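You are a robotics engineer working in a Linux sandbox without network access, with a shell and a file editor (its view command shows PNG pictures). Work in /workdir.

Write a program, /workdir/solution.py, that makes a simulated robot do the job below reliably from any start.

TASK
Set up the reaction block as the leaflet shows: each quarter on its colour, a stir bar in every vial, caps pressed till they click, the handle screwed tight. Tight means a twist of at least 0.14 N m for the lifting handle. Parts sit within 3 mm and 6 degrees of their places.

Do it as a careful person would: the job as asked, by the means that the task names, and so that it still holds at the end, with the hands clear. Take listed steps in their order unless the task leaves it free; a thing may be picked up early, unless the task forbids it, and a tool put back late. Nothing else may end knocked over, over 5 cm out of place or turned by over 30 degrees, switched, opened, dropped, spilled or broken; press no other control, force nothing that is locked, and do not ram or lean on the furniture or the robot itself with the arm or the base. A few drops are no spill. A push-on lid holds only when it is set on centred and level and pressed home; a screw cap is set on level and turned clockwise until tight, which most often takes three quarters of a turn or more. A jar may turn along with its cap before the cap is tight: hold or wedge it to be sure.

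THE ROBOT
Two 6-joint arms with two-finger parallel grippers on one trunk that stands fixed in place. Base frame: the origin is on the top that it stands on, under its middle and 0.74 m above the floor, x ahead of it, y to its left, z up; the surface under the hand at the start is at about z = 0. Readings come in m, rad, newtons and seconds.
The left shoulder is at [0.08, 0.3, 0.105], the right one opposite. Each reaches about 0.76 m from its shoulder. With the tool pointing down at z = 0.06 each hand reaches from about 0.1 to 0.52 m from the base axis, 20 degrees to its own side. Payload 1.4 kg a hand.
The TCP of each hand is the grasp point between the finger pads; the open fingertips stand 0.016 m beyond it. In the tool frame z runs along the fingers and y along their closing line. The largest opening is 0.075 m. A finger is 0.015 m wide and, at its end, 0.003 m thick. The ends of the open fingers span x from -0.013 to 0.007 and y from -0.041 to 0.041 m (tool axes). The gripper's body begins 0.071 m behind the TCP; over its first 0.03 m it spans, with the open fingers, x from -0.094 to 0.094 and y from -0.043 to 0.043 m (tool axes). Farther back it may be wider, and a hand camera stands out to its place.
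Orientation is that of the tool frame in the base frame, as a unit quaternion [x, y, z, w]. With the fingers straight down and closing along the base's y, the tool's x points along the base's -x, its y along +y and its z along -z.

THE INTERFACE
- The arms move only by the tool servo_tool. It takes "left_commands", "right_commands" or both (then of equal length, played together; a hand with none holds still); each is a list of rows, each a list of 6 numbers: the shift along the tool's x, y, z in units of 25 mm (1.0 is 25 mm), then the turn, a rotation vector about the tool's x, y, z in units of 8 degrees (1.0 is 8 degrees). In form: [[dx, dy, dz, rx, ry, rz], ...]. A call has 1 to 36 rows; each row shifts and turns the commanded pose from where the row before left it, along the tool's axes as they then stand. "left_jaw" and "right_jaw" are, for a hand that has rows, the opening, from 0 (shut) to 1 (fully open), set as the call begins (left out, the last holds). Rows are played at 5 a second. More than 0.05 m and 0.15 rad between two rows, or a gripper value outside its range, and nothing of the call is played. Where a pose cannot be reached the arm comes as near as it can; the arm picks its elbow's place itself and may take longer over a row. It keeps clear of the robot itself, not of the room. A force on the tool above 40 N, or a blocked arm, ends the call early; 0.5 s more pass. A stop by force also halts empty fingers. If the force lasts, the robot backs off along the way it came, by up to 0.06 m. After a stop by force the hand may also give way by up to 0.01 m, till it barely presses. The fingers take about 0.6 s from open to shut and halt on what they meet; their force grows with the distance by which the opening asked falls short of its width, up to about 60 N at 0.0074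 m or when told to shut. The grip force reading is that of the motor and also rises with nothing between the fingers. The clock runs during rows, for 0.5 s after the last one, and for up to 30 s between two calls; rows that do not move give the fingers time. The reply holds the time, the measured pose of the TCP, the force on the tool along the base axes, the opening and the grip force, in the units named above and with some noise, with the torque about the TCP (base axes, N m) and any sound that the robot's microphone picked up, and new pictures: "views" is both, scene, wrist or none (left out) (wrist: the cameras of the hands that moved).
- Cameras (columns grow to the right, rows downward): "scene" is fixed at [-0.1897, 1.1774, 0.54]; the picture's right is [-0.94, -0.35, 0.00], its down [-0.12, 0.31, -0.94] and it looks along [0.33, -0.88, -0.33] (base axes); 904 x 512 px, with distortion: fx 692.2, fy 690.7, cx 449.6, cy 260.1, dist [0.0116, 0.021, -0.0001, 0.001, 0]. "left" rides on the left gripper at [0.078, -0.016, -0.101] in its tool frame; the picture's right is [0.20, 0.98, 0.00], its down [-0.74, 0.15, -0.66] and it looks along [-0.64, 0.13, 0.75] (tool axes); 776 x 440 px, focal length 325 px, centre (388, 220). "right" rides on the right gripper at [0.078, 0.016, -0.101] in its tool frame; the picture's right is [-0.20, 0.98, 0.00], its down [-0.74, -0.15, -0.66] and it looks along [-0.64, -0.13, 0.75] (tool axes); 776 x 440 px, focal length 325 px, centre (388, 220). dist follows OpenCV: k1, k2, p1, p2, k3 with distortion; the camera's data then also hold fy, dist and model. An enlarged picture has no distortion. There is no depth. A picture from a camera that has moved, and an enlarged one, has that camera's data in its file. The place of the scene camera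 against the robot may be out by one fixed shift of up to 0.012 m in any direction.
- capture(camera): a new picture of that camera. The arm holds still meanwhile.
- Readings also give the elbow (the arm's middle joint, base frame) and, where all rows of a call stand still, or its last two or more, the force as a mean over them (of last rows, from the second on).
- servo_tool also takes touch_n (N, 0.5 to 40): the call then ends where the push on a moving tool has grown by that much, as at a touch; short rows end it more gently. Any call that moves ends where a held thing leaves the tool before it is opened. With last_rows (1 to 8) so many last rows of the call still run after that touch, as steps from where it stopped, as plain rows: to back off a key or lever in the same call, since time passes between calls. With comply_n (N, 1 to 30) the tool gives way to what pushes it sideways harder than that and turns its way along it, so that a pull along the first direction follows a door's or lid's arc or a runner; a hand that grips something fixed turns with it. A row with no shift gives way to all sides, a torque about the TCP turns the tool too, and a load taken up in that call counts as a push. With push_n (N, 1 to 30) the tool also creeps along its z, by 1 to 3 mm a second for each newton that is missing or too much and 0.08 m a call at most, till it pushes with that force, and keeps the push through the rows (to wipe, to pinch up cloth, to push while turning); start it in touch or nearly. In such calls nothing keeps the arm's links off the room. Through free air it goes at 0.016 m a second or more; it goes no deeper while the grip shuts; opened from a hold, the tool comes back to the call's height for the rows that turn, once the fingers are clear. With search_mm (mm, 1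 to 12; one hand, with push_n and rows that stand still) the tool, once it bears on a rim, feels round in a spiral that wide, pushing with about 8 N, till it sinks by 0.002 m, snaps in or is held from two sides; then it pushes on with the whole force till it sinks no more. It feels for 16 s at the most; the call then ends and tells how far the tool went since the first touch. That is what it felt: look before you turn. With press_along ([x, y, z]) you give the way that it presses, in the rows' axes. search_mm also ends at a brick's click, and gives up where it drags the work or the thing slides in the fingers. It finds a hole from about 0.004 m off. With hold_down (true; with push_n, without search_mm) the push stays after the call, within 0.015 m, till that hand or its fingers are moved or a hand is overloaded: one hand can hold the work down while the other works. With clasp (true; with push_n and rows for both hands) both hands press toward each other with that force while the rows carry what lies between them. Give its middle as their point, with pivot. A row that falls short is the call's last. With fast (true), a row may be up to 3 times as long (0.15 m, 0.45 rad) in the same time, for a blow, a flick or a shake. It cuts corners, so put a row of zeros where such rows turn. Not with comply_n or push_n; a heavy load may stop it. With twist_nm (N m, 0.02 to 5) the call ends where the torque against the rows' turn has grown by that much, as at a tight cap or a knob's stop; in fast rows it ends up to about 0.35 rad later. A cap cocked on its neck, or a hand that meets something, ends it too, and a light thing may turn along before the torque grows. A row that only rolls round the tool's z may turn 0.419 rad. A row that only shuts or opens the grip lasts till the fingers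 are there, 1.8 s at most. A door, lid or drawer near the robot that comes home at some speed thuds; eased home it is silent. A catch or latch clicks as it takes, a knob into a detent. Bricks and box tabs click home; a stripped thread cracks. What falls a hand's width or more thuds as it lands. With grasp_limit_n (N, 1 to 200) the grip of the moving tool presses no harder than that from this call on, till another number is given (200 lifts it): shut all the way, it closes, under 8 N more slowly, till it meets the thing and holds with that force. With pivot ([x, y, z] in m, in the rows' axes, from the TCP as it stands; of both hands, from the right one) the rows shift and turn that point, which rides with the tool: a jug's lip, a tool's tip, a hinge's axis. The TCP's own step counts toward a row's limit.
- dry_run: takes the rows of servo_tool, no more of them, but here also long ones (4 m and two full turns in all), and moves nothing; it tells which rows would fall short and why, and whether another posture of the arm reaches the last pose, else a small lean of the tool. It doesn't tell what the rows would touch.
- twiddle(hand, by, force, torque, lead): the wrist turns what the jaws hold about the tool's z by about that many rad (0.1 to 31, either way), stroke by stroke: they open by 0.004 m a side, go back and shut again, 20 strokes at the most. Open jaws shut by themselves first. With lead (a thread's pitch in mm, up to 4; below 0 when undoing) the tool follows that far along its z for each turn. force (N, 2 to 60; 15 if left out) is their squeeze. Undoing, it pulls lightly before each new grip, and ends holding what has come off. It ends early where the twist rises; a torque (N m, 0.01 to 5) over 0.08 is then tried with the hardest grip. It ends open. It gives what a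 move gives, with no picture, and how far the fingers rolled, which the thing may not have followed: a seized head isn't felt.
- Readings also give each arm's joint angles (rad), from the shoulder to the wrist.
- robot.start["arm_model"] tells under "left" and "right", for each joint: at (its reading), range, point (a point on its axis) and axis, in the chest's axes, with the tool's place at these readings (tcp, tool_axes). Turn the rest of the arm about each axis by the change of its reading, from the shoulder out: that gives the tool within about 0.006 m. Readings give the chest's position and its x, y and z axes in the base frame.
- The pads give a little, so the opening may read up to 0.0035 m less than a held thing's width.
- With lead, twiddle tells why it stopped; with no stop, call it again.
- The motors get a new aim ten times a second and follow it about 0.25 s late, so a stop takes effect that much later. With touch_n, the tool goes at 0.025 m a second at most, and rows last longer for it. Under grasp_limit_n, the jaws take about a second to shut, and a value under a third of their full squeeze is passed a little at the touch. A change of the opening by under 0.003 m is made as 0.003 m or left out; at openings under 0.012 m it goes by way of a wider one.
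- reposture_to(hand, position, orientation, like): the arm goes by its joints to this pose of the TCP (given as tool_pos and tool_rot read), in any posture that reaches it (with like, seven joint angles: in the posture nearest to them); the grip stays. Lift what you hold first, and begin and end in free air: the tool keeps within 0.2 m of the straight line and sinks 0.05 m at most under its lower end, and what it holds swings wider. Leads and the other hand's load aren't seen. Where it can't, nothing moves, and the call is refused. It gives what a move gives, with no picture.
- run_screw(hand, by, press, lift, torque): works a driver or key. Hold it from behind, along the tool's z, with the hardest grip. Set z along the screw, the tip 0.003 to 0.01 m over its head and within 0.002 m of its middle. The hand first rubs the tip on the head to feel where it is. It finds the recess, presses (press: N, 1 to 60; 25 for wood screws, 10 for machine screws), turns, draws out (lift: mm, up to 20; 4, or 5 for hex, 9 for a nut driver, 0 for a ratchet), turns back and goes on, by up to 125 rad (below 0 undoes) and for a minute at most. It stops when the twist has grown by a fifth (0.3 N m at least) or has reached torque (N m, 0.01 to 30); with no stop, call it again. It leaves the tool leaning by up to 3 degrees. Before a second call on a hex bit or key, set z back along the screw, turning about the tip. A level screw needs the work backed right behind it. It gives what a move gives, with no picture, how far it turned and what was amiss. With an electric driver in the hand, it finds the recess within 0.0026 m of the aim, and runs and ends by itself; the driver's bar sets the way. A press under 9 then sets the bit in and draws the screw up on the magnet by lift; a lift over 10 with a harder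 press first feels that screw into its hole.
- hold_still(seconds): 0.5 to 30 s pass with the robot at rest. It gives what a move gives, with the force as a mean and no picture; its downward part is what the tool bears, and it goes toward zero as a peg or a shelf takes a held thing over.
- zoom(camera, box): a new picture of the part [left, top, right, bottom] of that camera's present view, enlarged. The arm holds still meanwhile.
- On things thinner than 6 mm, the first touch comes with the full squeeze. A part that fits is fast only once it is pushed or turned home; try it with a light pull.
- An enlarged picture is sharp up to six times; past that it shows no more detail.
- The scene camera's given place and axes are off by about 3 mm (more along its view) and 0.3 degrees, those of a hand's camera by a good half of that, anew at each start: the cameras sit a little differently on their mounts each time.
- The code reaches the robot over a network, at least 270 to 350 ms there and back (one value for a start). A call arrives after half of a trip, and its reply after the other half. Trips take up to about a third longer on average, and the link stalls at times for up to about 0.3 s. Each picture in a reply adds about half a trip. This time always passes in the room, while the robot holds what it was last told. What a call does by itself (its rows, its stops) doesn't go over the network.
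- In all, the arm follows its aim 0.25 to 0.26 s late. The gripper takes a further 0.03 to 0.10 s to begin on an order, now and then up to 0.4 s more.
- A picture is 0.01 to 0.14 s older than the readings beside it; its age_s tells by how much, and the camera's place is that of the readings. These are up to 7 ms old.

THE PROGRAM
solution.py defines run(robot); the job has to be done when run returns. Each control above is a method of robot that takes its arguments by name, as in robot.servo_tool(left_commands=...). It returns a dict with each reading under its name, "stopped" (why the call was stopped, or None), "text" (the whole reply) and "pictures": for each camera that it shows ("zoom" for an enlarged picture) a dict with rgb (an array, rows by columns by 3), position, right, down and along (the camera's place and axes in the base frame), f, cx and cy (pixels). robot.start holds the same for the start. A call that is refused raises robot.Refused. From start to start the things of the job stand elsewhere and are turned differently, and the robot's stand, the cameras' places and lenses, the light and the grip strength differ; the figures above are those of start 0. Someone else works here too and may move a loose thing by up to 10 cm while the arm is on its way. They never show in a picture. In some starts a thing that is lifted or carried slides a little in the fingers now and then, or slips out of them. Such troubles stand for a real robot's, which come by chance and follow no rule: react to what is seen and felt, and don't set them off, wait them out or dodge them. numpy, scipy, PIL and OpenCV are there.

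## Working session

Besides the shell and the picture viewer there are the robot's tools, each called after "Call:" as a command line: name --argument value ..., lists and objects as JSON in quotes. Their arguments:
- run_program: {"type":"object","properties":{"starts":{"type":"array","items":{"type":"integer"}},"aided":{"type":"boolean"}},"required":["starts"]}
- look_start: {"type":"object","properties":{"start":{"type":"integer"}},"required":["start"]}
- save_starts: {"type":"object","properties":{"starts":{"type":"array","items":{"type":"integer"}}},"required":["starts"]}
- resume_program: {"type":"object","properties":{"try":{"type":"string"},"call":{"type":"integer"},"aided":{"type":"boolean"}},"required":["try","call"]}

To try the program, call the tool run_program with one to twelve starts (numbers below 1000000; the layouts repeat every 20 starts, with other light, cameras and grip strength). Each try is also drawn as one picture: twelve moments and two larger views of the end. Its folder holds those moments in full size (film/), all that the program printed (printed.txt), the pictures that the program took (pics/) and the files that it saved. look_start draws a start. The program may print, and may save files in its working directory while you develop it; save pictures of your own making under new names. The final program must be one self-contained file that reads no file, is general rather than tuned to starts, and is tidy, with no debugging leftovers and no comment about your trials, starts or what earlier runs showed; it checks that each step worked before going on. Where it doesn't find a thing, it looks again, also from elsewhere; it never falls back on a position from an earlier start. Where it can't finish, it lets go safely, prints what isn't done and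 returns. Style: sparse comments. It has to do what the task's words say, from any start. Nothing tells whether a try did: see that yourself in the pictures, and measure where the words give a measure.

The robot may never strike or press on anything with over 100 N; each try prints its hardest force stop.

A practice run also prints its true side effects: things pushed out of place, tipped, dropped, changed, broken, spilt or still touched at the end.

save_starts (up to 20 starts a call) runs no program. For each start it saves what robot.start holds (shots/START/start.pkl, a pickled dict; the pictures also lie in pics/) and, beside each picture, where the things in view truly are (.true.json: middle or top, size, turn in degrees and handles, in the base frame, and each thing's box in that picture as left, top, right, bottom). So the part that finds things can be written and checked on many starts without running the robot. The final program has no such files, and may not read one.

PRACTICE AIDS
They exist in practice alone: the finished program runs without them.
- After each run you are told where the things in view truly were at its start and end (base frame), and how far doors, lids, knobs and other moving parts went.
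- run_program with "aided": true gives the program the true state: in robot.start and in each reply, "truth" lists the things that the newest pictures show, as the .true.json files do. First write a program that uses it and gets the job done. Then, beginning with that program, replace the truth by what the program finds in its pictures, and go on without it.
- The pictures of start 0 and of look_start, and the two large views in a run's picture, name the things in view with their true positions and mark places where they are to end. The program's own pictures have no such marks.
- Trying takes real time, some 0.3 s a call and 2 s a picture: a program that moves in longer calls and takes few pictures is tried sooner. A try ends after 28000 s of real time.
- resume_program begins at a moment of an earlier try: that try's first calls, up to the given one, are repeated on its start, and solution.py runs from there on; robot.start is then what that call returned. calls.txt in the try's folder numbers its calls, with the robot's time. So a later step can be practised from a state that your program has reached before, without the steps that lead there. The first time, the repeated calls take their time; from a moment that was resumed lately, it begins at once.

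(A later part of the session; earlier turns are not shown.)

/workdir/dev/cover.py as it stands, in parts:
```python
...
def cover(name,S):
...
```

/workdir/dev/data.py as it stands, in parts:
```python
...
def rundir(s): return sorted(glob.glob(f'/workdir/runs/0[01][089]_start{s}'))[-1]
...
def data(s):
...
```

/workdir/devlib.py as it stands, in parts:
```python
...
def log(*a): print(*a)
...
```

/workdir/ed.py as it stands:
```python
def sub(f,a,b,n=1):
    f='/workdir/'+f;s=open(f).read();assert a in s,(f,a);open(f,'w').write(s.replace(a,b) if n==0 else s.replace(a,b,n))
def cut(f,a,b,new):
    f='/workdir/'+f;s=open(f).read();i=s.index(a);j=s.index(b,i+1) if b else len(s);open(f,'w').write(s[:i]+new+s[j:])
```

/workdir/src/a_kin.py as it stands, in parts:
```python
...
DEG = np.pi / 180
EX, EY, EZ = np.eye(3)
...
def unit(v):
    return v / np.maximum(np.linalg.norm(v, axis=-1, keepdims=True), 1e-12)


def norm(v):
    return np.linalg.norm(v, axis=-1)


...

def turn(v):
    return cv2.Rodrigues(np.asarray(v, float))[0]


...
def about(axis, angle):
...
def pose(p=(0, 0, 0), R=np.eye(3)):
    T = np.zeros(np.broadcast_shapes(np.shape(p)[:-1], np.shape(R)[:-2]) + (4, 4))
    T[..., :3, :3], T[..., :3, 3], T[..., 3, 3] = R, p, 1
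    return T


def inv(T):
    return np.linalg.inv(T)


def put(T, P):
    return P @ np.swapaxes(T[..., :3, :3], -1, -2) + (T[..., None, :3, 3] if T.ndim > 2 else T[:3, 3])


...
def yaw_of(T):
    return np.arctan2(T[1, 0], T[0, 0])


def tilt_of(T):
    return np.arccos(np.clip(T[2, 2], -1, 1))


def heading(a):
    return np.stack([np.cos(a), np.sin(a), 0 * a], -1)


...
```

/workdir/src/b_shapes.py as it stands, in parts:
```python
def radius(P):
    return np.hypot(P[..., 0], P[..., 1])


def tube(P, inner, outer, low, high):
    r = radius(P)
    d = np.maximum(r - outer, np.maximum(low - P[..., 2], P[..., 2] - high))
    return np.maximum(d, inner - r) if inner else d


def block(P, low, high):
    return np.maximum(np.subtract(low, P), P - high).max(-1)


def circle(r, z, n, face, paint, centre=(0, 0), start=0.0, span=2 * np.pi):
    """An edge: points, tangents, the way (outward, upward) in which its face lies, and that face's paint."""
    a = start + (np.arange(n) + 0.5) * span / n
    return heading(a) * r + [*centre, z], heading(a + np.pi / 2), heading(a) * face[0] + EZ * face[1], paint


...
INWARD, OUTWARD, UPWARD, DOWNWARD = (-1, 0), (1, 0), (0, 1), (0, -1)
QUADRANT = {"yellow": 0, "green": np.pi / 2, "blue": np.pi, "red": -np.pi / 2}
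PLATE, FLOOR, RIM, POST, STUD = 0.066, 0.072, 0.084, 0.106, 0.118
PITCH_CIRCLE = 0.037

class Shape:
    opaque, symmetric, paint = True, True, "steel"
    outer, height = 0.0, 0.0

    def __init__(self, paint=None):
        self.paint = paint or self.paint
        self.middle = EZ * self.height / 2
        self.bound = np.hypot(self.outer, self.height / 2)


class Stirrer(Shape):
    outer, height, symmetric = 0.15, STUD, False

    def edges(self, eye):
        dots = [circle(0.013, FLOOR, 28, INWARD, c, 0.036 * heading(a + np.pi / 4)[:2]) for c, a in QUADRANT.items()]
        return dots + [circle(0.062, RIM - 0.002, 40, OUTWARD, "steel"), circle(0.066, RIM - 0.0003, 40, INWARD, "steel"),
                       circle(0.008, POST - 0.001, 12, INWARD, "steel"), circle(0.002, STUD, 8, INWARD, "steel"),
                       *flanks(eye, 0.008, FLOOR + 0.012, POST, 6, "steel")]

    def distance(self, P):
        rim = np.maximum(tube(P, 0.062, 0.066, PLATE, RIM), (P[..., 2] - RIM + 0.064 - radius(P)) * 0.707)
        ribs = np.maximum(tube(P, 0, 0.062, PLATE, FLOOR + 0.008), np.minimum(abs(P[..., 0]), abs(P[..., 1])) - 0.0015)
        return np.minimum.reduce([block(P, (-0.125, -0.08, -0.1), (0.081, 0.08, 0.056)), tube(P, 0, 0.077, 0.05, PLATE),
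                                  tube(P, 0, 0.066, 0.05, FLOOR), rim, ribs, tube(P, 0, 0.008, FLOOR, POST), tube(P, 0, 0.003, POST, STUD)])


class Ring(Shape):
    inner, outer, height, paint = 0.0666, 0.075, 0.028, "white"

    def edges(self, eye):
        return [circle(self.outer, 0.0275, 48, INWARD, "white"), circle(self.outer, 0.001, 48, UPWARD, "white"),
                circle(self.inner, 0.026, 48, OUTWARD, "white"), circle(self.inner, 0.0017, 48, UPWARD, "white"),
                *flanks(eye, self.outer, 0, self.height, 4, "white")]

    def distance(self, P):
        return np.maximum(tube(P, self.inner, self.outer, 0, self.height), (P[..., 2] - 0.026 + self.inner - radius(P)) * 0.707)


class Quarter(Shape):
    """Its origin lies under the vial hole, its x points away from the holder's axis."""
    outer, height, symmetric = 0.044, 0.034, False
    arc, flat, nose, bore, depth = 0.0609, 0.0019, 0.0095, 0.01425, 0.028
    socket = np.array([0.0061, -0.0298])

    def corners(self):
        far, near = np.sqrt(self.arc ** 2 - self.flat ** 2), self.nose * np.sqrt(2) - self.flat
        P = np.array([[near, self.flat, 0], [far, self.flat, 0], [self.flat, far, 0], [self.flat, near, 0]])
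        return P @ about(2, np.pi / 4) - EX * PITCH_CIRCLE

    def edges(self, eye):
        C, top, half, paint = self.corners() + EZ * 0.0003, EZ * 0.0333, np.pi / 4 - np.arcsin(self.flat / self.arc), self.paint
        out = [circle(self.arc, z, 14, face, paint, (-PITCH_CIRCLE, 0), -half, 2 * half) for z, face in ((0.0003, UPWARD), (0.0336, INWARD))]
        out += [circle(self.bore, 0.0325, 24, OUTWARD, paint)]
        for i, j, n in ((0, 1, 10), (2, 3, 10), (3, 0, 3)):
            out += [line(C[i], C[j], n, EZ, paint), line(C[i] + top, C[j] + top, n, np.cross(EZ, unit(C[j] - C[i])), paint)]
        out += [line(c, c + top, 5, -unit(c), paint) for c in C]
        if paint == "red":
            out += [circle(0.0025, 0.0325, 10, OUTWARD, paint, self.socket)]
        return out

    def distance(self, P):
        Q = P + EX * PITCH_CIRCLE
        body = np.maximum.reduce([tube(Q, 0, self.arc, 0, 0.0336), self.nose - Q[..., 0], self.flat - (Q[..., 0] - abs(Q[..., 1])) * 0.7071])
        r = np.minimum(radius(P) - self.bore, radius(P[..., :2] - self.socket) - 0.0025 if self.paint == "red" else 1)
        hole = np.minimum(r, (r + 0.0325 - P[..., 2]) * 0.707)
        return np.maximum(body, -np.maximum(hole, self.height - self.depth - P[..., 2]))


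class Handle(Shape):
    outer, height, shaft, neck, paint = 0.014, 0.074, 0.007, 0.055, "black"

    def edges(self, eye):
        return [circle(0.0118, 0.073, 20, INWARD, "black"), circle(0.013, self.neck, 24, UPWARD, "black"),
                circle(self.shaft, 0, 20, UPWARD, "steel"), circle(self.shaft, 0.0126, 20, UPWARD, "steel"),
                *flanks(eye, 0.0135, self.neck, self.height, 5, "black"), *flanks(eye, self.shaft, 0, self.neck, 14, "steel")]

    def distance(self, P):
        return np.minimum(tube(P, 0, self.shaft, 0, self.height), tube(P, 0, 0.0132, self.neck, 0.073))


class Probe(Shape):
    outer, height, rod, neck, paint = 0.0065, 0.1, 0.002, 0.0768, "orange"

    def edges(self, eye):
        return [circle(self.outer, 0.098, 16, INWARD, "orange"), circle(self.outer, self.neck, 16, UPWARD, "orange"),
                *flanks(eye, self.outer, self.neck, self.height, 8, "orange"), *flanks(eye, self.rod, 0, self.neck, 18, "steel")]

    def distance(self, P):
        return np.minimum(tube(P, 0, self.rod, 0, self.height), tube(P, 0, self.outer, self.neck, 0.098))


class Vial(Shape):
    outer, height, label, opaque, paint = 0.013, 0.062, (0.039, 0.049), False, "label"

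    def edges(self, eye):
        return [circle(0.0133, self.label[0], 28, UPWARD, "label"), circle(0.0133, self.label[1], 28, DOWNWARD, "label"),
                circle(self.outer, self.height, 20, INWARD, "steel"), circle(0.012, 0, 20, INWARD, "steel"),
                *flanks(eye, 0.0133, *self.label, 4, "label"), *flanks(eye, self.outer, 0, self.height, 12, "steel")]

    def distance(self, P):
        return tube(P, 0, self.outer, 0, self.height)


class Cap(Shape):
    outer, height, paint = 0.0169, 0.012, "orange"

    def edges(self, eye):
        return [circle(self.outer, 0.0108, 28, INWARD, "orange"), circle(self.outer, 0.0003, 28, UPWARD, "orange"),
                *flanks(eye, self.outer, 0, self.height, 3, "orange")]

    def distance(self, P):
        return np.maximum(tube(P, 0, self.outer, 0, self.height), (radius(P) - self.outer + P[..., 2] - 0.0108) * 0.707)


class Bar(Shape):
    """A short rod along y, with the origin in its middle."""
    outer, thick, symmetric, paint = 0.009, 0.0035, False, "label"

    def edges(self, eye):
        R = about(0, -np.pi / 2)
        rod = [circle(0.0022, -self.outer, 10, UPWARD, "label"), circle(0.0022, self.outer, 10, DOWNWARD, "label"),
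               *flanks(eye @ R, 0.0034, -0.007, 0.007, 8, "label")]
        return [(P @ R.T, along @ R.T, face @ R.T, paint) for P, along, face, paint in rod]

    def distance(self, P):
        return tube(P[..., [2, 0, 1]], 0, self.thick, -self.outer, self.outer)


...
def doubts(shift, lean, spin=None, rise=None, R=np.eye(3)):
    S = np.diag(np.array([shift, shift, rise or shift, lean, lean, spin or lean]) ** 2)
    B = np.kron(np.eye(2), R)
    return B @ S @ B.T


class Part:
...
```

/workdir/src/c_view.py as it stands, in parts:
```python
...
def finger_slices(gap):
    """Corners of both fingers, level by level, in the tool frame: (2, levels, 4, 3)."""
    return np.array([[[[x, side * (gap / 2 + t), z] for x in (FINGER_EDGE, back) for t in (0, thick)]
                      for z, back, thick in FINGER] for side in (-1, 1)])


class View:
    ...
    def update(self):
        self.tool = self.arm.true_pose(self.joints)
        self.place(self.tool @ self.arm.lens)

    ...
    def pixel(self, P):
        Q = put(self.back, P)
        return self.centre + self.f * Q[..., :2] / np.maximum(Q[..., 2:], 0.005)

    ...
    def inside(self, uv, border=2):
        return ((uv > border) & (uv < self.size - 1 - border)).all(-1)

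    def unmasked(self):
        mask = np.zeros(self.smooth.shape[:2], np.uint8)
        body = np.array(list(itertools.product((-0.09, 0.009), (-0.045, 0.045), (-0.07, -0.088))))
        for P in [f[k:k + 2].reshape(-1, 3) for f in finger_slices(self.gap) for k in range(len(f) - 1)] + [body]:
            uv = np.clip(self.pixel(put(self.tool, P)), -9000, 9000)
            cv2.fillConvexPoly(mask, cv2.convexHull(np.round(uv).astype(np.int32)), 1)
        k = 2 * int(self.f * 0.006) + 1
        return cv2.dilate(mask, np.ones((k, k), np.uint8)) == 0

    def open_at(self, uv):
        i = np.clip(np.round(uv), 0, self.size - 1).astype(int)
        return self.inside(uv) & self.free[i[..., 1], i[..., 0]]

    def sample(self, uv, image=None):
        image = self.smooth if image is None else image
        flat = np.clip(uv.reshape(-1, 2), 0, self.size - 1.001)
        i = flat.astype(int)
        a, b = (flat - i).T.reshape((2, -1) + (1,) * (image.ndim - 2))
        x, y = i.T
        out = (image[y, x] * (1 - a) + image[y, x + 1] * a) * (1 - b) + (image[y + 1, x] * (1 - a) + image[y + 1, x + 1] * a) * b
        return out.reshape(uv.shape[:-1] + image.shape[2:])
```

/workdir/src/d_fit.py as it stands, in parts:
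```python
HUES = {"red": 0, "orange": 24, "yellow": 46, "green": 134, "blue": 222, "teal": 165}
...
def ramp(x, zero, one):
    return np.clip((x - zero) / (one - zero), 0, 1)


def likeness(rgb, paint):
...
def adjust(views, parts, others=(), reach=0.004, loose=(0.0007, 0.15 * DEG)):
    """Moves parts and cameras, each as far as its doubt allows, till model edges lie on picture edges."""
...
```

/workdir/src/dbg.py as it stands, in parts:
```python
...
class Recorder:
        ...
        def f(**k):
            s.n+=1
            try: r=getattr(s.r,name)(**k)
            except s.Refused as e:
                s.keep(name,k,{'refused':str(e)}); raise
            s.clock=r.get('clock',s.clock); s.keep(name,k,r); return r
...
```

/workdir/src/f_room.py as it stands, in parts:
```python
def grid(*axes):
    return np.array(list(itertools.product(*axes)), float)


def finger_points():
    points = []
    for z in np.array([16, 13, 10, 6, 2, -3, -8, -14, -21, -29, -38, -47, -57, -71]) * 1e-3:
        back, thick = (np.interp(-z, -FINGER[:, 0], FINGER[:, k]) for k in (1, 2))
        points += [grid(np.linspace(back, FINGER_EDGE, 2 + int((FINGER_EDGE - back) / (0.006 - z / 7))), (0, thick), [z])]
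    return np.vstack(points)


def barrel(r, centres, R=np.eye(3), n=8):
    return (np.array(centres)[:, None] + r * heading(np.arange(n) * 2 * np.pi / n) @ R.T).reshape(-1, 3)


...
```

View /workdir/view/m.png

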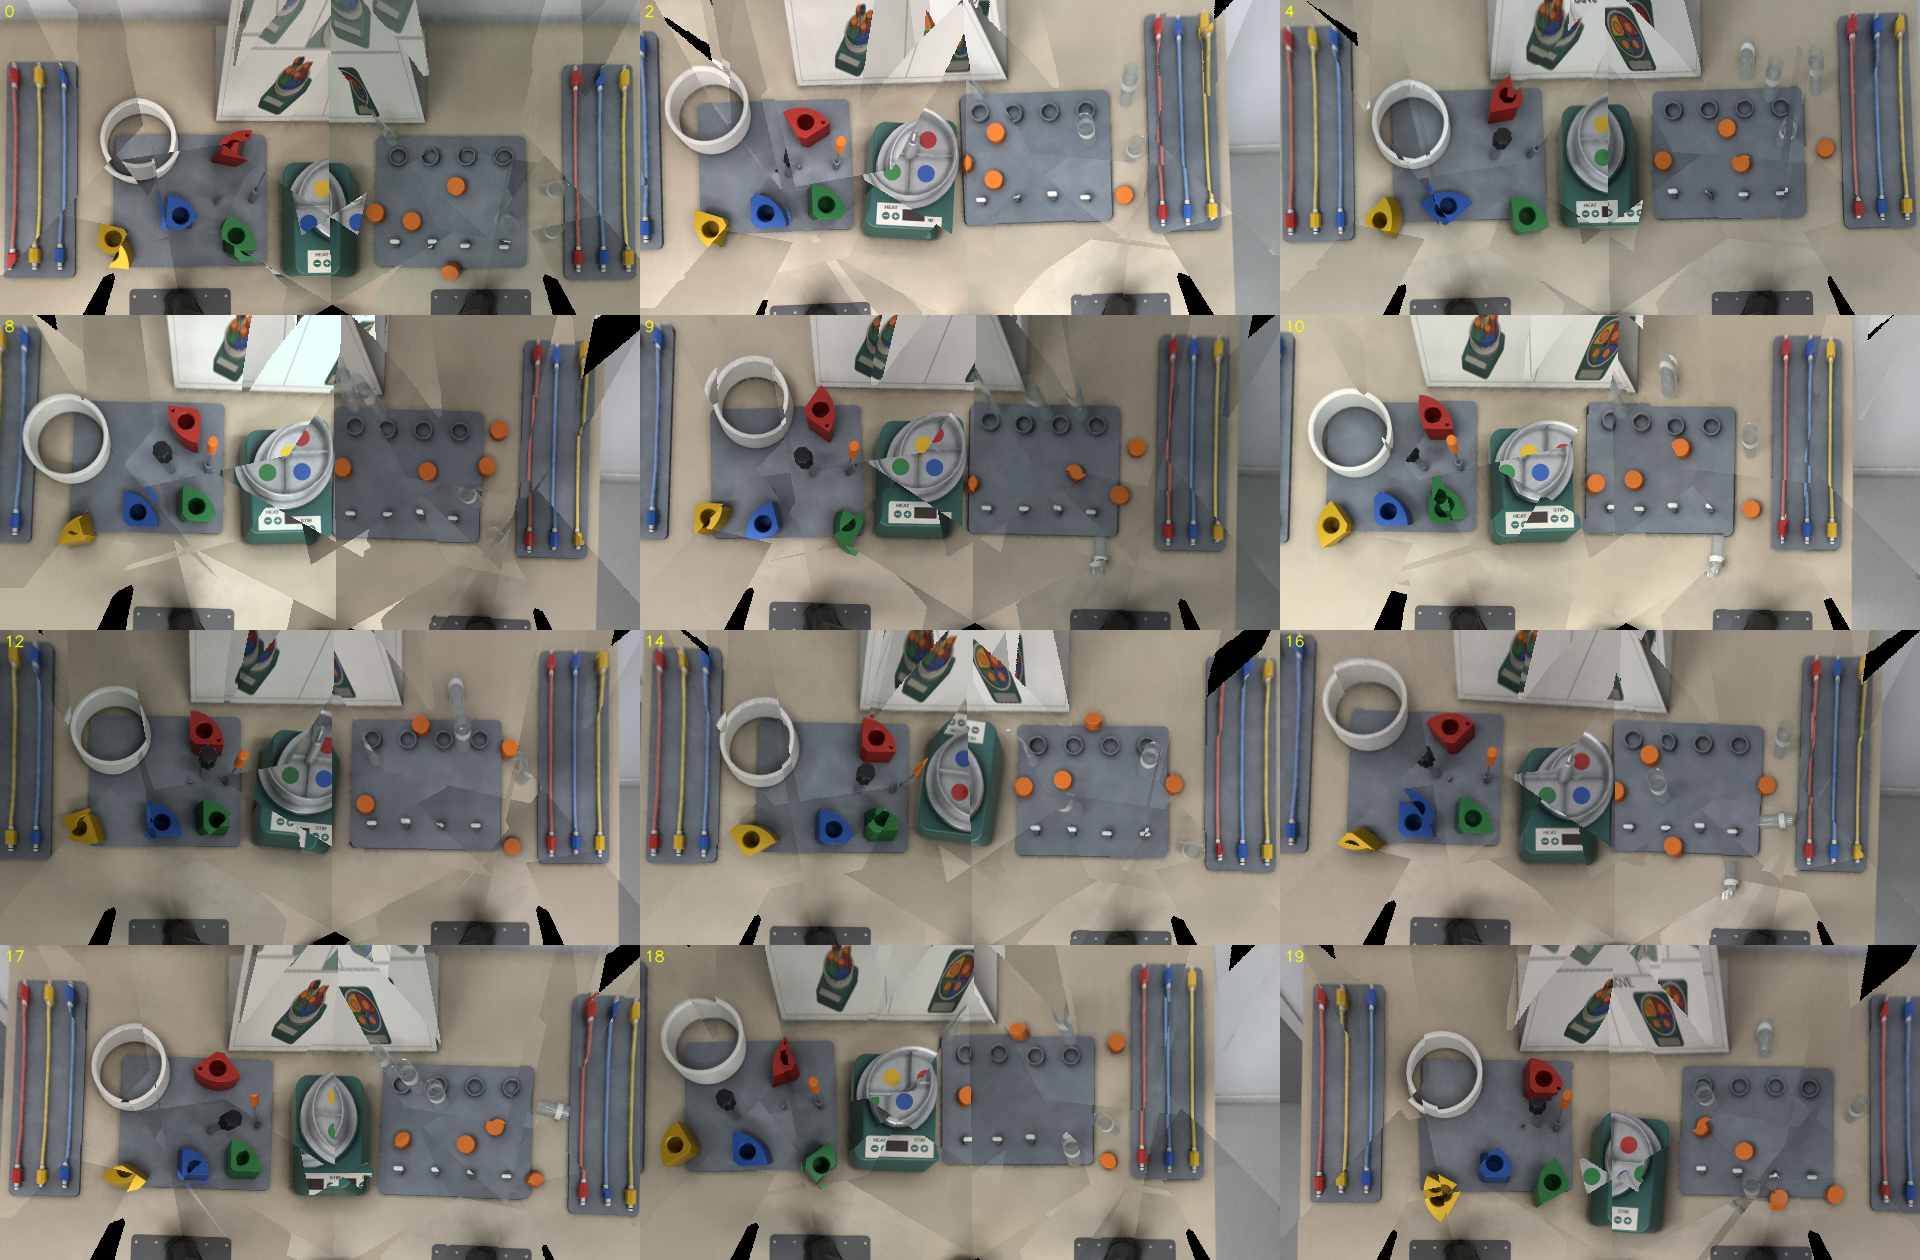

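```bash
cd /workdir && python3 - <<'E'
from ed import *
cut('src/b_shapes.py','class Shape:','class Stirrer','''def spots(r, z, n):
    return circle(r, z, n, INWARD, None)[0]


class Shape:
    """Lean and spin say how far a resting part may be off its guess; drop is the height of its painted body."""
    opaque, symmetric, paint, lean, spin, count = True, True, "steel", 4 * DEG, 1e-4, 1
    outer, height, drop = 0.0, 0.0, 0.0

    def __init__(self, paint=None):
        self.paint = paint or self.paint
        self.middle = EZ * self.height / 2
        self.bound = np.hypot(self.outer, self.height / 2)

    def stencil(self):
        """Points of the top face, and points just beside it."""
        return spots(self.outer * 0.6, self.height - 0.002, 8), spots(self.outer + 0.005, self.height - 0.002, 12)


class Leaflet(Shape):
    """A board that leans back along x, with the origin in the middle of its foot."""
    outer, height = 0.33, 0.28

    def distance(self, P):
        return np.maximum(block(P, (0, -0.215, -0.1), (0.2, 0.215, self.height)), 0.48 * P[..., 2] - 0.877 * P[..., 0])


''')
sub('src/b_shapes.py','''0.028, "white"

''','''0.028, "white"
    drop = height

    def stencil(self):
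        return spots(0.071, self.height, 24), np.vstack([spots(0.059, self.height, 16), spots(0.083, self.height, 16)])

''')
sub('src/b_shapes.py','''    socket = np.array([0.0061, -0.0298])
''','''    socket, drop, lean, spin = np.array([0.0061, -0.0298]), height, 6 * DEG, 8 * DEG

    def stencil(self):
        P = grid(np.arange(-0.036, 0.037, 0.006), np.arange(-0.051, 0.052, 0.006), [self.height])
        d = self.outline(P)
        return P[(d < -0.002) & (radius(P) > self.bore + 0.002)][::2], P[(d > 0.002) & (d < 0.007)][::2]

    def outline(self, P):
        Q = P + EX * PITCH_CIRCLE
        return np.maximum.reduce([radius(Q) - self.arc, self.nose - Q[..., 0], self.flat - (Q[..., 0] - abs(Q[..., 1])) * 0.7071])
''')
sub('src/b_shapes.py','''        Q = P + EX * PITCH_CIRCLE
        body = np.maximum.reduce([tube(Q, 0, self.arc, 0, 0.0336), self.nose - Q[..., 0], self.flat - (Q[..., 0] - abs(Q[..., 1])) * 0.7071])
''','''        body = np.maximum.reduce([self.outline(P), -P[..., 2], P[..., 2] - 0.0336])
''')
sub('src/b_shapes.py','0.007, 0.055, "black"\n','0.007, 0.055, "black"\n    drop = height - neck\n')
sub('src/b_shapes.py','0.002, 0.0768, "orange"\n','0.002, 0.0768, "orange"\n    drop = height - neck\n')
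sub('src/b_shapes.py','(0.039, 0.049), False, "label"\n','(0.039, 0.049), False, "label"\n    count, lean = 4, 2 * DEG\n')
sub('src/b_shapes.py','0.0169, 0.012, "orange"\n','0.0169, 0.012, "orange"\n    count, lean, drop = 4, 10 * DEG, height\n')
sub('src/b_shapes.py','''0.009, 0.0035, False, "label"
''','''0.009, 0.0035, False, "label"
    count, lean, spin, drop = 4, 2 * DEG, 10 * DEG, 0.002

    def stencil(self):
        return grid([0], np.linspace(-0.006, 0.006, 4), [0.001]), spots(1, 0, 12) * [0.008, 0.0135, 0]
''')
cut('src/f_room.py','def grid','def finger_points','')
sub('src/a_kin.py','def turn(v)','def grid(*axes):\n    return np.array(list(itertools.product(*axes)), float)\n\n\ndef turn(v)')
sub('src/a_kin.py','''def grid(*axes):
    return np.array(list(itertools.product(*axes)), float)''','''def grid(*axes):
    return np.stack(np.meshgrid(*axes, indexing="ij"), -1).reshape(-1, len(axes)).astype(float)''')
sub('src/c_view.py','np.array(list(itertools.product((-0.09, 0.009), (-0.045, 0.045), (-0.07, -0.088))))','grid((-0.09, 0.009), (-0.045, 0.045), (-0.07, -0.088))')
cut('src/c_view.py','    def unmasked','    def open_at','''    def cover(self, bodies):
        """The pixels that these convex bodies take up."""
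        mask = np.zeros(self.smooth.shape[:2], np.uint8)
        for P in bodies:
            P = P[put(self.back, P)[:, 2] > 0.005]
            if len(P):
                cv2.fillConvexPoly(mask, cv2.convexHull(np.round(np.clip(self.pixel(P), -9000, 9000)).astype(np.int32)), 1)
        k = 2 * int(self.f * 0.006) + 1
        return cv2.dilate(mask, np.ones((k, k), np.uint8)) > 0

    def unmasked(self):
        body = grid((-0.09, 0.009), (-0.045, 0.045), (-0.07, -0.088))
        fingers = [f[k:k + 2].reshape(-1, 3) for f in finger_slices(self.gap) for k in range(len(f) - 1)]
        return ~self.cover(put(self.tool, P) for P in fingers + [body])

    def pick(self, image, uv):
        i = np.clip(uv + 0.5, 0, self.size - 1).astype(int)
        return image[i[..., 1], i[..., 0]]

''')
cut('src/c_view.py','    def open_at','    def sample','''    def open_at(self, uv):
        return self.inside(uv) & self.pick(self.free, uv)

''')
E
cat >> src/g_find.py <<'E'
def tones(rgb):
    """Lightness, warmth and greenness, on scales on which a change of light is a mere shift."""
    logs = np.log(np.asarray(rgb, np.float32) + 6)
    return logs @ np.array([[0.3, 1, -0.5], [0.5, 0, 1], [0.2, -1, -0.5]], np.float32)


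def paint_map(view, paint):
    if paint in HUES:
        return likeness(view.smooth, paint)
    light, warmth, green = np.moveaxis(tones(view.smooth), -1, 0)
    tint = abs(warmth) + abs(green)
    usual = np.median(light[view.free])
    if paint == "black":
        return ramp(light - usual, -0.45, -0.85) * ramp(tint, 0.45, 0.3)
    pale = light - 1.2 * tint
    k = int(view.f * (0.06 if paint == "label" else 0.17)) | 1
    return ramp(cv2.morphologyEx(pale, cv2.MORPH_TOPHAT, np.ones((k, k), np.uint8)), 0.1, 0.4) * ramp(tint, 0.3, 0.18)


def floor_map(view, stirrer):
    bodies = [grid((-0.125, 0.081), (-0.08, 0.08), (0, 0.045)), barrel(0.07, [EZ * 0.05, EZ * RIM])]
    return view.free & ~view.cover(put(stirrer.T, P) for P in bodies)


def shown(view, floor, P):
    """Which of the points are near, in the picture, and not behind the stirrer."""
    uv = view.pixel(P)
    return np.flatnonzero((norm(P - view.eye) < 0.5) & view.inside(uv, -20) & (view.pick(floor, uv) | ~view.open_at(uv)))


def paint_scores(shape, poses, sights, quick=False):
    inner, outer = shape.stencil()
    inner, sums = inner[::max(1, len(inner) // 4)] if quick else inner, np.zeros((4, len(poses)))
    for view, floor, like in sights:
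        i = shown(view, floor, poses[:, :3, 3])
        weight = (0.25 / norm(poses[i, :3, 3] - view.eye)) ** 2
        uv = view.pixel(put(poses[i], inner))
        ok = view.open_at(uv)
        sums[:2, i] += weight * [(view.pick(like, uv) * ok).mean(1), ok.mean(1)]
        if not quick:
            uv, low = (view.pixel(put(poses[i], outer - EZ * z)) for z in (0, shape.drop))
            ok = view.open_at(uv) & view.open_at(low)
            sums[2:, i] += weight * [(np.minimum(view.pick(like, uv), view.pick(like, low)) * ok).mean(1), ok.mean(1)]
    return (sums[0] / (sums[1] + 0.15) - (0 if quick else (sums[2] + 0.1) / (sums[3] + 0.2)))


ACROSS = heading(np.array([-55, -28, 0, 28, 55]) * DEG) * 0.0132
VIAL_STENCIL = np.vstack([ACROSS + EZ * z for z in (0.044, 0.0345, 0.0535, 0.02)] + [grid([0], (-0.0175, 0.0175), (0.012, 0.022, 0.032, 0.044, 0.056))])


def vial_measure(samples):
    label, below, above, body, left, right = np.moveaxis(samples.reshape(-1, 6, 5, 3), 1, 0)
    glass = (below + body) / 2
    band = np.sort(np.minimum(label - below, label - above + 0.03)[..., 0], 1)[:, 1:3].mean(1)
    beside = np.median((label[:, ::4].mean(1)[:, None] - np.stack([left, right], 1)[:, :, 3])[..., 0], 1)
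    green = np.minimum(np.median(glass - left, 1), np.median(glass - right, 1))[:, 2]
    cool = np.median(label - glass, 1)[:, 1]
    tint = np.median(abs(label[..., 1] - 0.03) + abs(label[..., 2]), 1) + np.median(abs(glass[..., 1] + 0.03), 1)
    rough = np.median(abs(below - body)[..., 0], 1)
    return np.stack([band, beside, green, cool, tint, rough], 1)


def vial_scores(poses, sights, quick=False):
    sums = np.zeros((2, len(poses)))
    for view, floor, tone in sights:
        i = shown(view, floor, poses[:, :3, 3])
        way = unit(view.eye - poses[i, :3, 3])
        axis = poses[i, :3, 2]
        side = np.cross(axis, way)
        R = np.stack([np.cross(unit(side), axis), unit(side), axis], -1)
        uv = view.pixel(put(pose(poses[i, :3, 3], R), VIAL_STENCIL[[2, 7]] if quick else VIAL_STENCIL))
        ok = view.open_at(uv).all(1)
        weight = ((0.25 / norm(poses[i, :3, 3] - view.eye)) ** 2 * ramp(norm(side), 0.2, 0.55))[ok]
        samples = view.pick(tone, uv[ok])
        value = np.clip(samples[:, 0, 0] - samples[:, 1, 0], -0.1, 0.2) * 5 if quick else vial_value(vial_measure(samples))
        sums[:, i[ok]] += weight * [value, np.ones(len(value))]
    return sums[0] / (sums[1] + 0.6)


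def vial_value(f):
    band, beside, green, cool, tint, rough = f.T
    return (3 * np.clip(band, -0.1, 0.15) + 12 * np.clip(green, -0.02, 0.03) + 3 * np.clip(cool, -0.04, 0.06)
            - 2 * np.clip(tint - 0.2, 0, 0.25) - np.clip(rough - 0.08, 0, 0.2) * 2)


def find_leaflet(views, stirrer):
    """The longest straight border between the table and something paler behind the stirrer."""
    P = grid(np.arange(0.08, 0.4, 0.003) + stirrer.T[0, 3], np.arange(-0.62, 0.62, 0.006), [0])
    sums = np.zeros((2, len(P)), np.float32)
    for view in views:
        floor = floor_map(view, stirrer)
        near, far = view.pixel(P - EX * 0.007), view.pixel(P + [0.004, 0, 0.006])
        ok = view.open_at(near) & view.open_at(far) & view.pick(floor, near) & (norm(P - view.eye) < 0.5)
        step = tones(view.pick(view.smooth, far[ok])) - tones(view.pick(view.smooth, near[ok]))
        sums[:, ok] += [ramp(step[:, 1], -0.04, -0.12) * ramp(step[:, 0], -0.15, 0), np.ones(len(step))]
    rows = len(np.unique(P[:, 0]))
    border, best = (sums[0] / (sums[1] + 0.3)).reshape(rows, -1), (0.25, None)
    for slope in np.arange(-0.2, 0.21, 0.015):
        kernel = np.zeros((41, 71), np.float32)
        kernel[np.round(20 - 2 * slope * np.arange(-35, 36)).astype(int), np.arange(71)] = 1 / 71
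        score = cv2.filter2D(border, -1, kernel, borderType=cv2.BORDER_CONSTANT).ravel()
        if score.max() > best[0]:
            best = score.max(), Part(Leaflet(), pose(P[score.argmax()], about(2, slope)))
    return best[1]


def peaks(poses, scores, shape, least, most):
    middles, out = put(poses, shape.middle[None])[:, 0], []
    while len(out) < most and len(scores) and scores.max() > least:
        k = scores.argmax()
        out.append((scores[k], poses[k]))
        scores = np.where(norm(middles - middles[k]) < max(shape.outer, 0.016), -9, scores)
    return out


def guesses(shape, views, stirrer, places):
    """Likely poses of such a part, best first, with its middle over one of the places."""
    spins = lambda step, span=360: pose(R=about(2, np.arange(0, span, step) * DEG))
    if isinstance(shape, Vial):
        sights = [(v, floor_map(v, stirrer), tones(v.smooth)) for v in views]
        lying = spins(15) @ pose([-0.031, 0, 0.013], about(1, np.pi / 2))
        poses = np.concatenate([pose(places), (pose(places[::2])[:, None] @ lying).reshape(-1, 4, 4)])
        poses = poses[vial_scores(poses, sights, True) > np.where(poses[:, 2, 2] > 0.5, 0.05, 0.3)]
        return peaks(poses, vial_scores(poses, sights), shape, 0.1, 10)
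    sights = [(v, floor_map(v, stirrer), paint_map(v, shape.paint)) for v in views]
    poses = pose(places + EZ * (0.012 if isinstance(shape, Bar) else 0))
    poses = poses[paint_scores(shape, poses, sights, True) > 0.2]
    if not shape.symmetric:
        poses = (poses[:, None] @ (spins(20, 180) if isinstance(shape, Bar) else spins(12))).reshape(-1, 4, 4)
    return peaks(poses, paint_scores(shape, poses, sights), shape, 0.15, shape.count + 3)


E
cat > dev/find1.py <<'E'
from data import *
import time
KINDS=[('ring',Ring()),*[(c+' q',Quarter(c)) for c in QUADRANT],('handle',Handle()),('probe',Probe()),('cap',Cap()),('bar',Bar()),('glass',Vial())]
want=sys.argv[1].split(',')
for s in (map(int,sys.argv[2:]) if sys.argv[2:] else range(20)):
    c,truth,G=data(s)
    t0=time.time();lf=find_leaflet(c.views,c.stirrer)
    out='%2d '%s
    if 'leaf' in want: out+='leaf %s %.1f t%.1f '%((put(inv(G),lf.T[:3,3])[:2]*1e3).round(),np.degrees(yaw_of(inv(G)@lf.T)),time.time()-t0)
    c.parts.append(lf)
    places=grid(np.arange(.1,.64,.004),np.arange(-.58,.66,.004),[.004]);places=places[c.distance(places[:,None]+EZ*.01,floor=-1)>.005]
    for nm,sh in KINDS:
        if not any(w in nm for w in want): continue
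        t0=time.time();g=guesses(sh,c.views,c.stirrer,places);T=[t for t in truth if nm in t['name'] and 'board' not in t['name']]
        out+='| %s t%.1f '%(nm,time.time()-t0);hit=set()
        for sc,P in g[:sh.count+2]:
            m=put(P,sh.middle)+(P[:3,0]*-.0 );d=[radius(m-t['p']) for t in T];k=int(np.argmin(d))
            ok=d[k]<.022 and k not in hit
            if ok: hit.add(k)
            out+=('%.2f '%sc if ok else '(%.2f) '%sc)
        if len(hit)<sh.count: out+='MISS '
    print(out,flush=True)
E
python3 dev/find1.py leaf,ring,q,handle,probe,cap,bar 0 1 2 3 4 5
```

```text
 0 leaf [426.  23.] -1.1 t0.1 | ring t1.1 0.69 (0.30) (0.29) | yellow q t0.8 0.87 (0.28) (0.28) | green q t0.5 0.78 (0.19) (0.19) | blue q t0.7 0.88 (0.27) (0.26) | red q t0.9 0.81 (0.30) (0.29) | handle t0.2 0.82 (0.50) (0.46) | probe t0.3 0.87 (0.55) (0.51) | cap t0.3 0.89 0.87 0.84 0.80 (0.51) (0.31) | bar t0.9 0.84 0.77 0.77 0.76 (0.67) (0.64) 
 1 leaf [524. 121.] 0.2 t0.1 | ring t1.2 0.72 (0.31) (0.28) | yellow q t0.8 0.87 (0.42) (0.28) | green q t0.6 0.86 (0.25) (0.21) | blue q t0.7 0.87 (0.24) (0.23) | red q t1.0 0.87 (0.40) (0.32) | handle t0.3 0.79 (0.49) (0.49) | probe t0.4 0.89 (0.70) (0.59) | cap t0.4 0.91 0.90 0.90 0.89 (0.41) (0.33) | bar t0.8 0.88 0.85 0.81 0.80 (0.76) (0.75) Traceback (most recent call last):
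  File "/workdir/dev/find1.py", line 17, in <module>
    m=put(P,sh.middle)+(P[:3,0]*-.0 );d=[radius(m-t['p']) for t in T];k=int(np.argmin(d))
                                                                            ~~~~~~~~~^^^
    return _wrapfunc(a, 'argmin', axis=axis, out=out, **kwds)
    return _wrapit(obj, method, *args, **kwds)
    result = getattr(arr, method)(*args, **kwds)
ValueError: attempt to get argmin of an empty sequence
```

```bash
cd /workdir && python3 - <<'E'
from ed import *
sub('dev/find1.py',"for t in T];k=int","for t in T]+[9];k=int")
sub('dev/find1.py',"if len(hit)<sh.count: out+='MISS '","if len(hit)<len(T): out+='MISS '\n        if len(T)<sh.count: out+='?%d '%(sh.count-len(T))")
sub('dev/find1.py',"'| %s t%.1f '%(nm,time.time()-t0)","'|%s '%nm[:3]")
sub('dev/find1.py',"g[:sh.count+2]","g[:sh.count+1+(nm=='glass')*2]")
sub('dev/find1.py',"'%.2f '%sc if ok else '(%.2f) '%sc","'%.0f '%(100*sc) if ok else '(%.0f) '%(100*sc)")
E
(python3 dev/find1.py leaf,ring,q,handle,probe,cap,bar,glass 0 1 2 3 4 5 6 7 8 9 > /tmp/a.txt & time python3 dev/find1.py leaf,ring,q,handle,probe,cap,bar,glass 10 11 12 13 14 15 16 17 18 19 > /tmp/b.txt; wait); cat /tmp/a.txt /tmp/b.txt
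```

```text
 0 leaf [426.  23.] -1.1 t0.1 |rin 69 (30) |yel 87 (28) |gre 78 (19) |blu 88 (27) |red 81 (30) |han 82 (50) |pro 87 (55) |cap 89 87 84 80 (51) |bar 84 77 77 76 (67) |gla 46 (43) (42) (40) (38) (38) (37) MISS 
 1 leaf [524. 121.] 0.2 t0.1 |rin 72 (31) |yel 87 (42) |gre 86 (25) |blu 87 (24) |red 87 (40) |han 79 (49) |pro 89 (70) |cap 91 90 90 89 (41) |bar 88 85 81 80 (76) |gla 43 39 36 (33) (33) (29) (29) MISS 
 2 leaf [526. 123.] -1.2 t0.2 |rin 59 (26) |yel 86 (35) |gre 89 (27) |blu 90 (26) |red 89 (39) |han (89) (52) ?1 |pro 90 (67) |cap (89) 89 (87) 81 (45) ?2 |bar 86 83 83 (82) 81 |gla 55 (41) (36) (34) (33) 32 (32) MISS 
 3 leaf [468.  89.] -1.6 t0.2 |rin 76 (39) |yel 88 (30) |gre 90 (32) |blu 89 (28) |red 90 (34) |han (82) (51) ?1 |pro 70 (69) |cap 89 (88) 86 (84) (36) ?2 |bar 87 85 81 73 (70) |gla 64 36 (36) (36) (33) (33) 32 MISS 
 4 leaf [524.  19.] -1.5 t0.1 |rin 78 (32) |yel 88 (29) |gre 88 (23) |blu 91 (29) |red 80 (32) |han 86 (51) |pro 80 (61) |cap 90 90 88 88 (40) |bar 90 89 88 87 (78) |gla 68 (36) (36) (35) (34) (32) (32) MISS 
 5 leaf [515.  27.] 0.8 t0.1 |rin 65 (33) |yel 85 (26) |gre 89 (27) |blu 88 (28) |red 82 (30) |han (86) (50) ?1 |pro 82 (60) |cap 90 (88) 87 (87) (43) ?2 |bar 85 83 82 80 (71) |gla 58 53 (41) (30) (28) (26) (26) MISS 
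 6 leaf [521.  75.] 1.0 t0.2 |rin 51 (30) |yel 88 (26) |gre 89 (28) |blu 87 (31) |red 85 (39) |han (76) (52) ?1 |pro (79) 74 |cap 90 90 88 85 (43) |bar 89 88 82 (76) (75) MISS |gla 40 35 34 (23) (22) (21) (21) MISS 
 7 leaf [523. 115.] -1.1 t0.1 |rin 63 (27) |yel 84 (38) |gre 88 (25) |blu 88 (25) |red 86 (34) |han 81 (48) |pro 85 (66) |cap 90 90 89 82 (40) |bar 90 87 85 84 (81) |gla 54 48 39 (32) (30) (30) (30) MISS 
 8 leaf [525. 125.] 0.4 t0.1 |rin 68 (28) |yel 85 (32) |gre 88 (29) |blu 89 (33) |red 84 (33) |han (84) (43) ?1 |pro 87 (79) |cap 91 91 85 78 (47) |bar 82 76 (75) (74) 73 MISS |gla 41 (32) 29 (26) (25) (25) (24) MISS 
 9 leaf [521. 110.] -0.8 t0.1 |rin 69 (30) |yel 87 (36) |gre 89 (22) |blu 89 (25) |red 88 (33) |han (87) (57) ?1 |pro 74 (55) |cap 90 88 88 84 (42) |bar 89 87 85 (84) (82) MISS |gla 35 (34) (34) (33) (33) (32) 32 MISS 
10 leaf [523. 173.] -0.2 t0.1 |rin 63 (27) |yel 87 (33) |gre 85 (27) |blu 88 (28) |red 85 (41) |han 80 (51) |pro 90 (50) |cap 88 87 83 79 (35) |bar 74 73 70 (67) (66) MISS |gla (42) (41) 35 (34) (33) (33) (32) MISS 
11 leaf [527.  56.] -0.8 t0.1 |rin 73 (31) |yel 88 (26) |gre 89 (30) |blu 89 (29) |red 86 (43) |han (82) (52) ?1 |pro 83 (54) |cap (92) 87 86 81 (52) ?1 |bar 89 87 86 (80) 80 |gla 65 62 (47) (40) 36 (35) (34) MISS 
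12 leaf [523.  70.] -1.3 t0.1 |rin 58 (29) |yel 87 (29) |gre 89 (28) |blu 88 (28) |red 77 (31) |han 79 (49) |pro 68 (44) |cap 90 90 88 82 (39) |bar 89 88 88 86 (79) |gla 60 53 (45) (28) (27) (26) (26) MISS 
13 leaf [527. 119.] -2.0 t0.1 |rin 61 (30) |yel 84 (37) |gre 88 (26) |blu 87 (26) |red 90 (40) |han 86 (52) |pro 86 (72) |cap 90 89 83 71 (54) |bar 87 87 86 81 (69) |gla 41 35 (33) (33) (32) 28 (28) MISS 
14 leaf [528.  22.] -0.6 t0.1 |rin 73 (37) |yel 88 (27) |gre 88 (26) |blu 89 (28) |red 83 (36) |han (80) (49) ?1 |pro 84 (69) |cap (91) 89 87 (83) (47) ?2 |bar 92 89 86 (82) (81) MISS |gla 55 45 44 (44) (38) (36) (35) MISS 
15 leaf [419.  16.] -1.2 t0.2 |rin 85 (33) |yel 86 (30) |gre 77 (21) |blu 84 (32) |red 85 (36) |han (84) (45) ?1 |pro 87 (57) |cap (90) 88 (88) 88 (37) ?2 |bar 80 76 (73) 71 (70) MISS |gla 60 (39) (38) (35) (35) (34) (34) MISS 
16 leaf [521. 110.] -1.9 t0.1 |rin 51 (26) |yel 85 (27) |gre 88 (24) |blu 88 (26) |red 86 (42) |han (84) (46) ?1 |pro 90 (64) |cap 91 88 (87) 81 (56) ?1 |bar 88 85 83 (81) (77) MISS |gla 62 39 (34) (32) 30 (30) (30) MISS 
17 leaf [468.  51.] 2.9 t0.1 |rin 68 (32) |yel 89 (32) |gre 88 (26) |blu 88 (28) |red 90 (44) |han 85 (47) |pro 87 (46) |cap 91 89 88 86 (28) |bar 91 88 88 75 (72) |gla 53 48 44 (40) 37 (37) (36) 
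18 leaf [519. 172.] -0.6 t0.1 |rin 50 (29) |yel 86 (37) |gre 87 (29) |blu 88 (24) |red 90 (43) |han (87) (54) ?1 |pro 85 (69) |cap 89 88 84 72 (40) |bar 84 73 72 70 (66) |gla (38) (34) (31) (29) (28) (27) (27) MISS 
19 leaf [471. -22.] 0.3 t0.1 |rin 78 (34) |yel 87 (26) |gre 81 (18) |blu 86 (29) |red 85 (36) |han (80) (48) ?1 |pro 82 (46) |cap 89 (88) 87 87 (43) ?1 |bar 87 85 84 83 (72) |gla (46) (42) (34) (34) (34) 30 (29) MISS 
real	2m2.429s
user	3m54.032s
sys	0m4.944s
```

```bash
cd /workdir && cat > dev/vial1.py <<'E'
from data import *
KINDS=[('ring',Ring()),*[(c+' q',Quarter(c)) for c in QUADRANT],('handle',Handle()),('cap',Cap())]
out={}
for s in map(int,sys.argv[1:]):
    c,truth,G=data(s);c.parts.append(find_leaflet(c.views,c.stirrer))
    places=grid(np.arange(.1,.64,.004),np.arange(-.58,.66,.004),[.004]);places=places[c.distance(places[:,None]+EZ*.01,floor=-1)>.005]
    found=[]
    for nm,sh in KINDS:
        for sc,T in guesses(sh,c.views,c.stirrer,places)[:sh.count]:
            p=Part(sh,T,doubts(.003,sh.lean,sh.spin));vs=sorted([v for v in c.views if v.open_at(v.pixel(put(T,sh.middle)))],key=lambda v:norm(v.eye-T[:3,3]))[:4]
            for v in vs: v.update()
            adjust(vs,[p],loose=(.0012,.25*DEG));found.append((nm,p.T,p.match))
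            for v in vs: v.update()
    pickle.dump((c.parts[1].T,found),open(rundir(s)+'/found.pkl','wb'))
    print(s,' '.join('%s %.2f z%.0f t%.0f'%(n[:3],m,T[2,3]*1e3,np.degrees(tilt_of(T))) for n,T,m in found))
E
(python3 dev/vial1.py 0 1 2 3 4 5 6 7 8 9 > /tmp/a.txt & python3 dev/vial1.py 10 11 12 13 14 15 16 17 18 19 > /tmp/b.txt; wait); cat /tmp/a.txt /tmp/b.txt
```

```text
0 rin 0.98 z5 t4 yel 0.57 z7 t2 gre 0.72 z6 t0 blu 0.83 z5 t0 red 0.32 z6 t5 han 0.76 z4 t1 cap 0.93 z1 t0 cap 0.93 z3 t0 cap 0.72 z3 t0 cap 0.92 z3 t17
1 rin 0.98 z1 t1 yel 0.97 z3 t1 gre 0.62 z3 t7 blu 0.84 z4 t1 red 0.84 z-0 t1 han 0.79 z1 t1 cap 0.93 z-4 t12 cap 0.94 z-1 t1 cap 0.86 z1 t1 cap 0.92 z0 t20
2 rin 0.98 z5 t4 yel 0.97 z7 t1 gre 0.71 z6 t0 blu 0.87 z7 t0 red 0.91 z4 t1 han 0.81 z5 t0 cap 0.95 z-3 t1 cap 0.96 z1 t1 cap 0.92 z2 t0 cap 0.84 z3 t0
3 rin 0.99 z5 t1 yel 0.83 z6 t0 gre 0.69 z6 t0 blu 0.77 z6 t0 red 0.89 z4 t0 han 0.67 z4 t0 cap 0.92 z3 t0 cap 0.53 z5 t6 cap 0.88 z2 t0 cap 0.91 z2 t2
4 rin 0.99 z3 t1 yel 0.94 z3 t10 gre 0.58 z3 t10 blu 0.87 z4 t0 red 0.89 z0 t1 han 0.73 z3 t1 cap 0.97 z-5 t1 cap 0.96 z-1 t1 cap 0.95 z-1 t0 cap 0.94 z-0 t1
5 rin 0.99 z1 t1 yel 0.46 z5 t1 gre 0.71 z5 t0 blu 0.84 z5 t1 red 0.22 z5 t1 han 0.79 z3 t1 cap 0.95 z2 t1 cap 0.95 z-1 t1 cap 0.94 z-1 t1 cap 0.83 z1 t15
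6 rin 0.98 z-1 t5 yel 0.87 z4 t1 gre 0.74 z3 t1 blu 0.84 z3 t1 red 0.85 z-0 t1 han 0.75 z2 t1 cap 0.96 z-1 t1 cap 0.94 z-1 t1 cap 0.97 z-4 t1 cap 0.82 z-1 t1
7 rin 0.99 z3 t1 yel 0.89 z5 t1 gre 0.75 z4 t0 blu 0.79 z4 t0 red 0.86 z2 t1 han 0.84 z3 t1 cap 0.95 z0 t1 cap 0.97 z-0 t0 cap 0.79 z-4 t2 cap 0.84 z-1 t1
8 rin 0.97 z6 t1 yel 0.94 z6 t9 gre 0.72 z7 t1 blu 0.88 z7 t0 red 0.30 z2 t7 han 0.65 z5 t1 cap 0.96 z-1 t2 cap 0.91 z1 t15 cap 0.87 z4 t1 cap 0.94 z3 t0
9 rin 0.99 z3 t1 yel 0.91 z5 t1 gre 0.67 z4 t0 blu 0.87 z4 t0 red 0.26 z3 t2 han 0.86 z2 t1 cap 0.95 z-6 t1 cap 0.91 z3 t1 cap 0.91 z0 t17 cap 0.83 z2 t2
10 rin 0.99 z2 t1 yel 0.93 z3 t1 gre 0.74 z5 t1 blu 0.85 z4 t1 red 0.88 z2 t1 han 0.82 z2 t2 cap 0.96 z-3 t1 cap 0.92 z2 t1 cap 0.96 z2 t1 cap 0.88 z3 t1
11 rin 0.99 z5 t1 yel 0.86 z6 t0 gre 0.65 z6 t0 blu 0.92 z6 t1 red 0.45 z5 t2 han 0.84 z-2 t1 cap 0.95 z0 t15 cap 0.80 z3 t1 cap 0.94 z3 t0 cap 0.89 z1 t2
12 rin 0.98 z3 t5 yel 0.53 z4 t2 gre 0.75 z3 t0 blu 0.89 z4 t0 red 0.43 z3 t3 han 0.79 z3 t1 cap 0.95 z-5 t12 cap 0.94 z-1 t1 cap 0.59 z-3 t4 cap 0.85 z-1 t2
13 rin 0.99 z7 t1 yel 0.96 z7 t1 gre 0.72 z7 t0 blu 0.94 z8 t0 red 0.87 z5 t1 han 0.82 z4 t1 cap 0.92 z2 t17 cap 0.94 z1 t0 cap 0.84 z3 t1 cap 0.58 z-4 t1
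14 rin 0.98 z4 t4 yel 0.92 z6 t0 gre 0.74 z5 t1 blu 0.90 z6 t0 red 0.49 z4 t3 han 0.71 z4 t1 cap 0.95 z-1 t12 cap 0.96 z1 t0 cap 0.59 z0 t3 cap 0.62 z2 t5
15 rin 0.99 z7 t1 yel 0.96 z6 t8 gre 0.63 z6 t0 blu 0.82 z6 t1 red 0.87 z4 t0 han 0.80 z5 t1 cap 0.94 z2 t1 cap 0.92 z2 t1 cap 0.79 z2 t1 cap 0.84 z-3 t1
16 rin 0.98 z6 t3 yel 0.53 z8 t14 gre 0.68 z6 t0 blu 0.86 z7 t0 red 0.84 z5 t1 han 0.76 z4 t1 cap 0.95 z-1 t13 cap 0.95 z3 t1 cap 0.90 z2 t1 cap 0.78 z4 t1
17 rin 0.99 z2 t4 yel 0.90 z4 t0 gre 0.77 z4 t0 blu 0.88 z4 t0 red 0.96 z3 t0 han 0.85 z3 t1 cap 0.93 z3 t1 cap 0.68 z5 t19 cap 0.92 z3 t1 cap 0.91 z3 t0
18 rin 0.97 z1 t4 yel 0.94 z2 t1 gre 0.61 z3 t2 blu 0.89 z3 t1 red 0.93 z0 t1 han 0.71 z2 t1 cap 0.80 z-6 t0 cap 0.91 z-0 t0 cap 0.94 z-7 t2 cap 0.58 z1 t6
19 rin 0.99 z7 t4 yel 0.86 z6 t0 gre 0.43 z6 t0 blu 0.92 z7 t0 red 0.84 z5 t0 han 0.78 z4 t0 cap 0.92 z2 t1 cap 0.93 z2 t13 cap 0.81 z2 t0 cap 0.55 z2 t6
```

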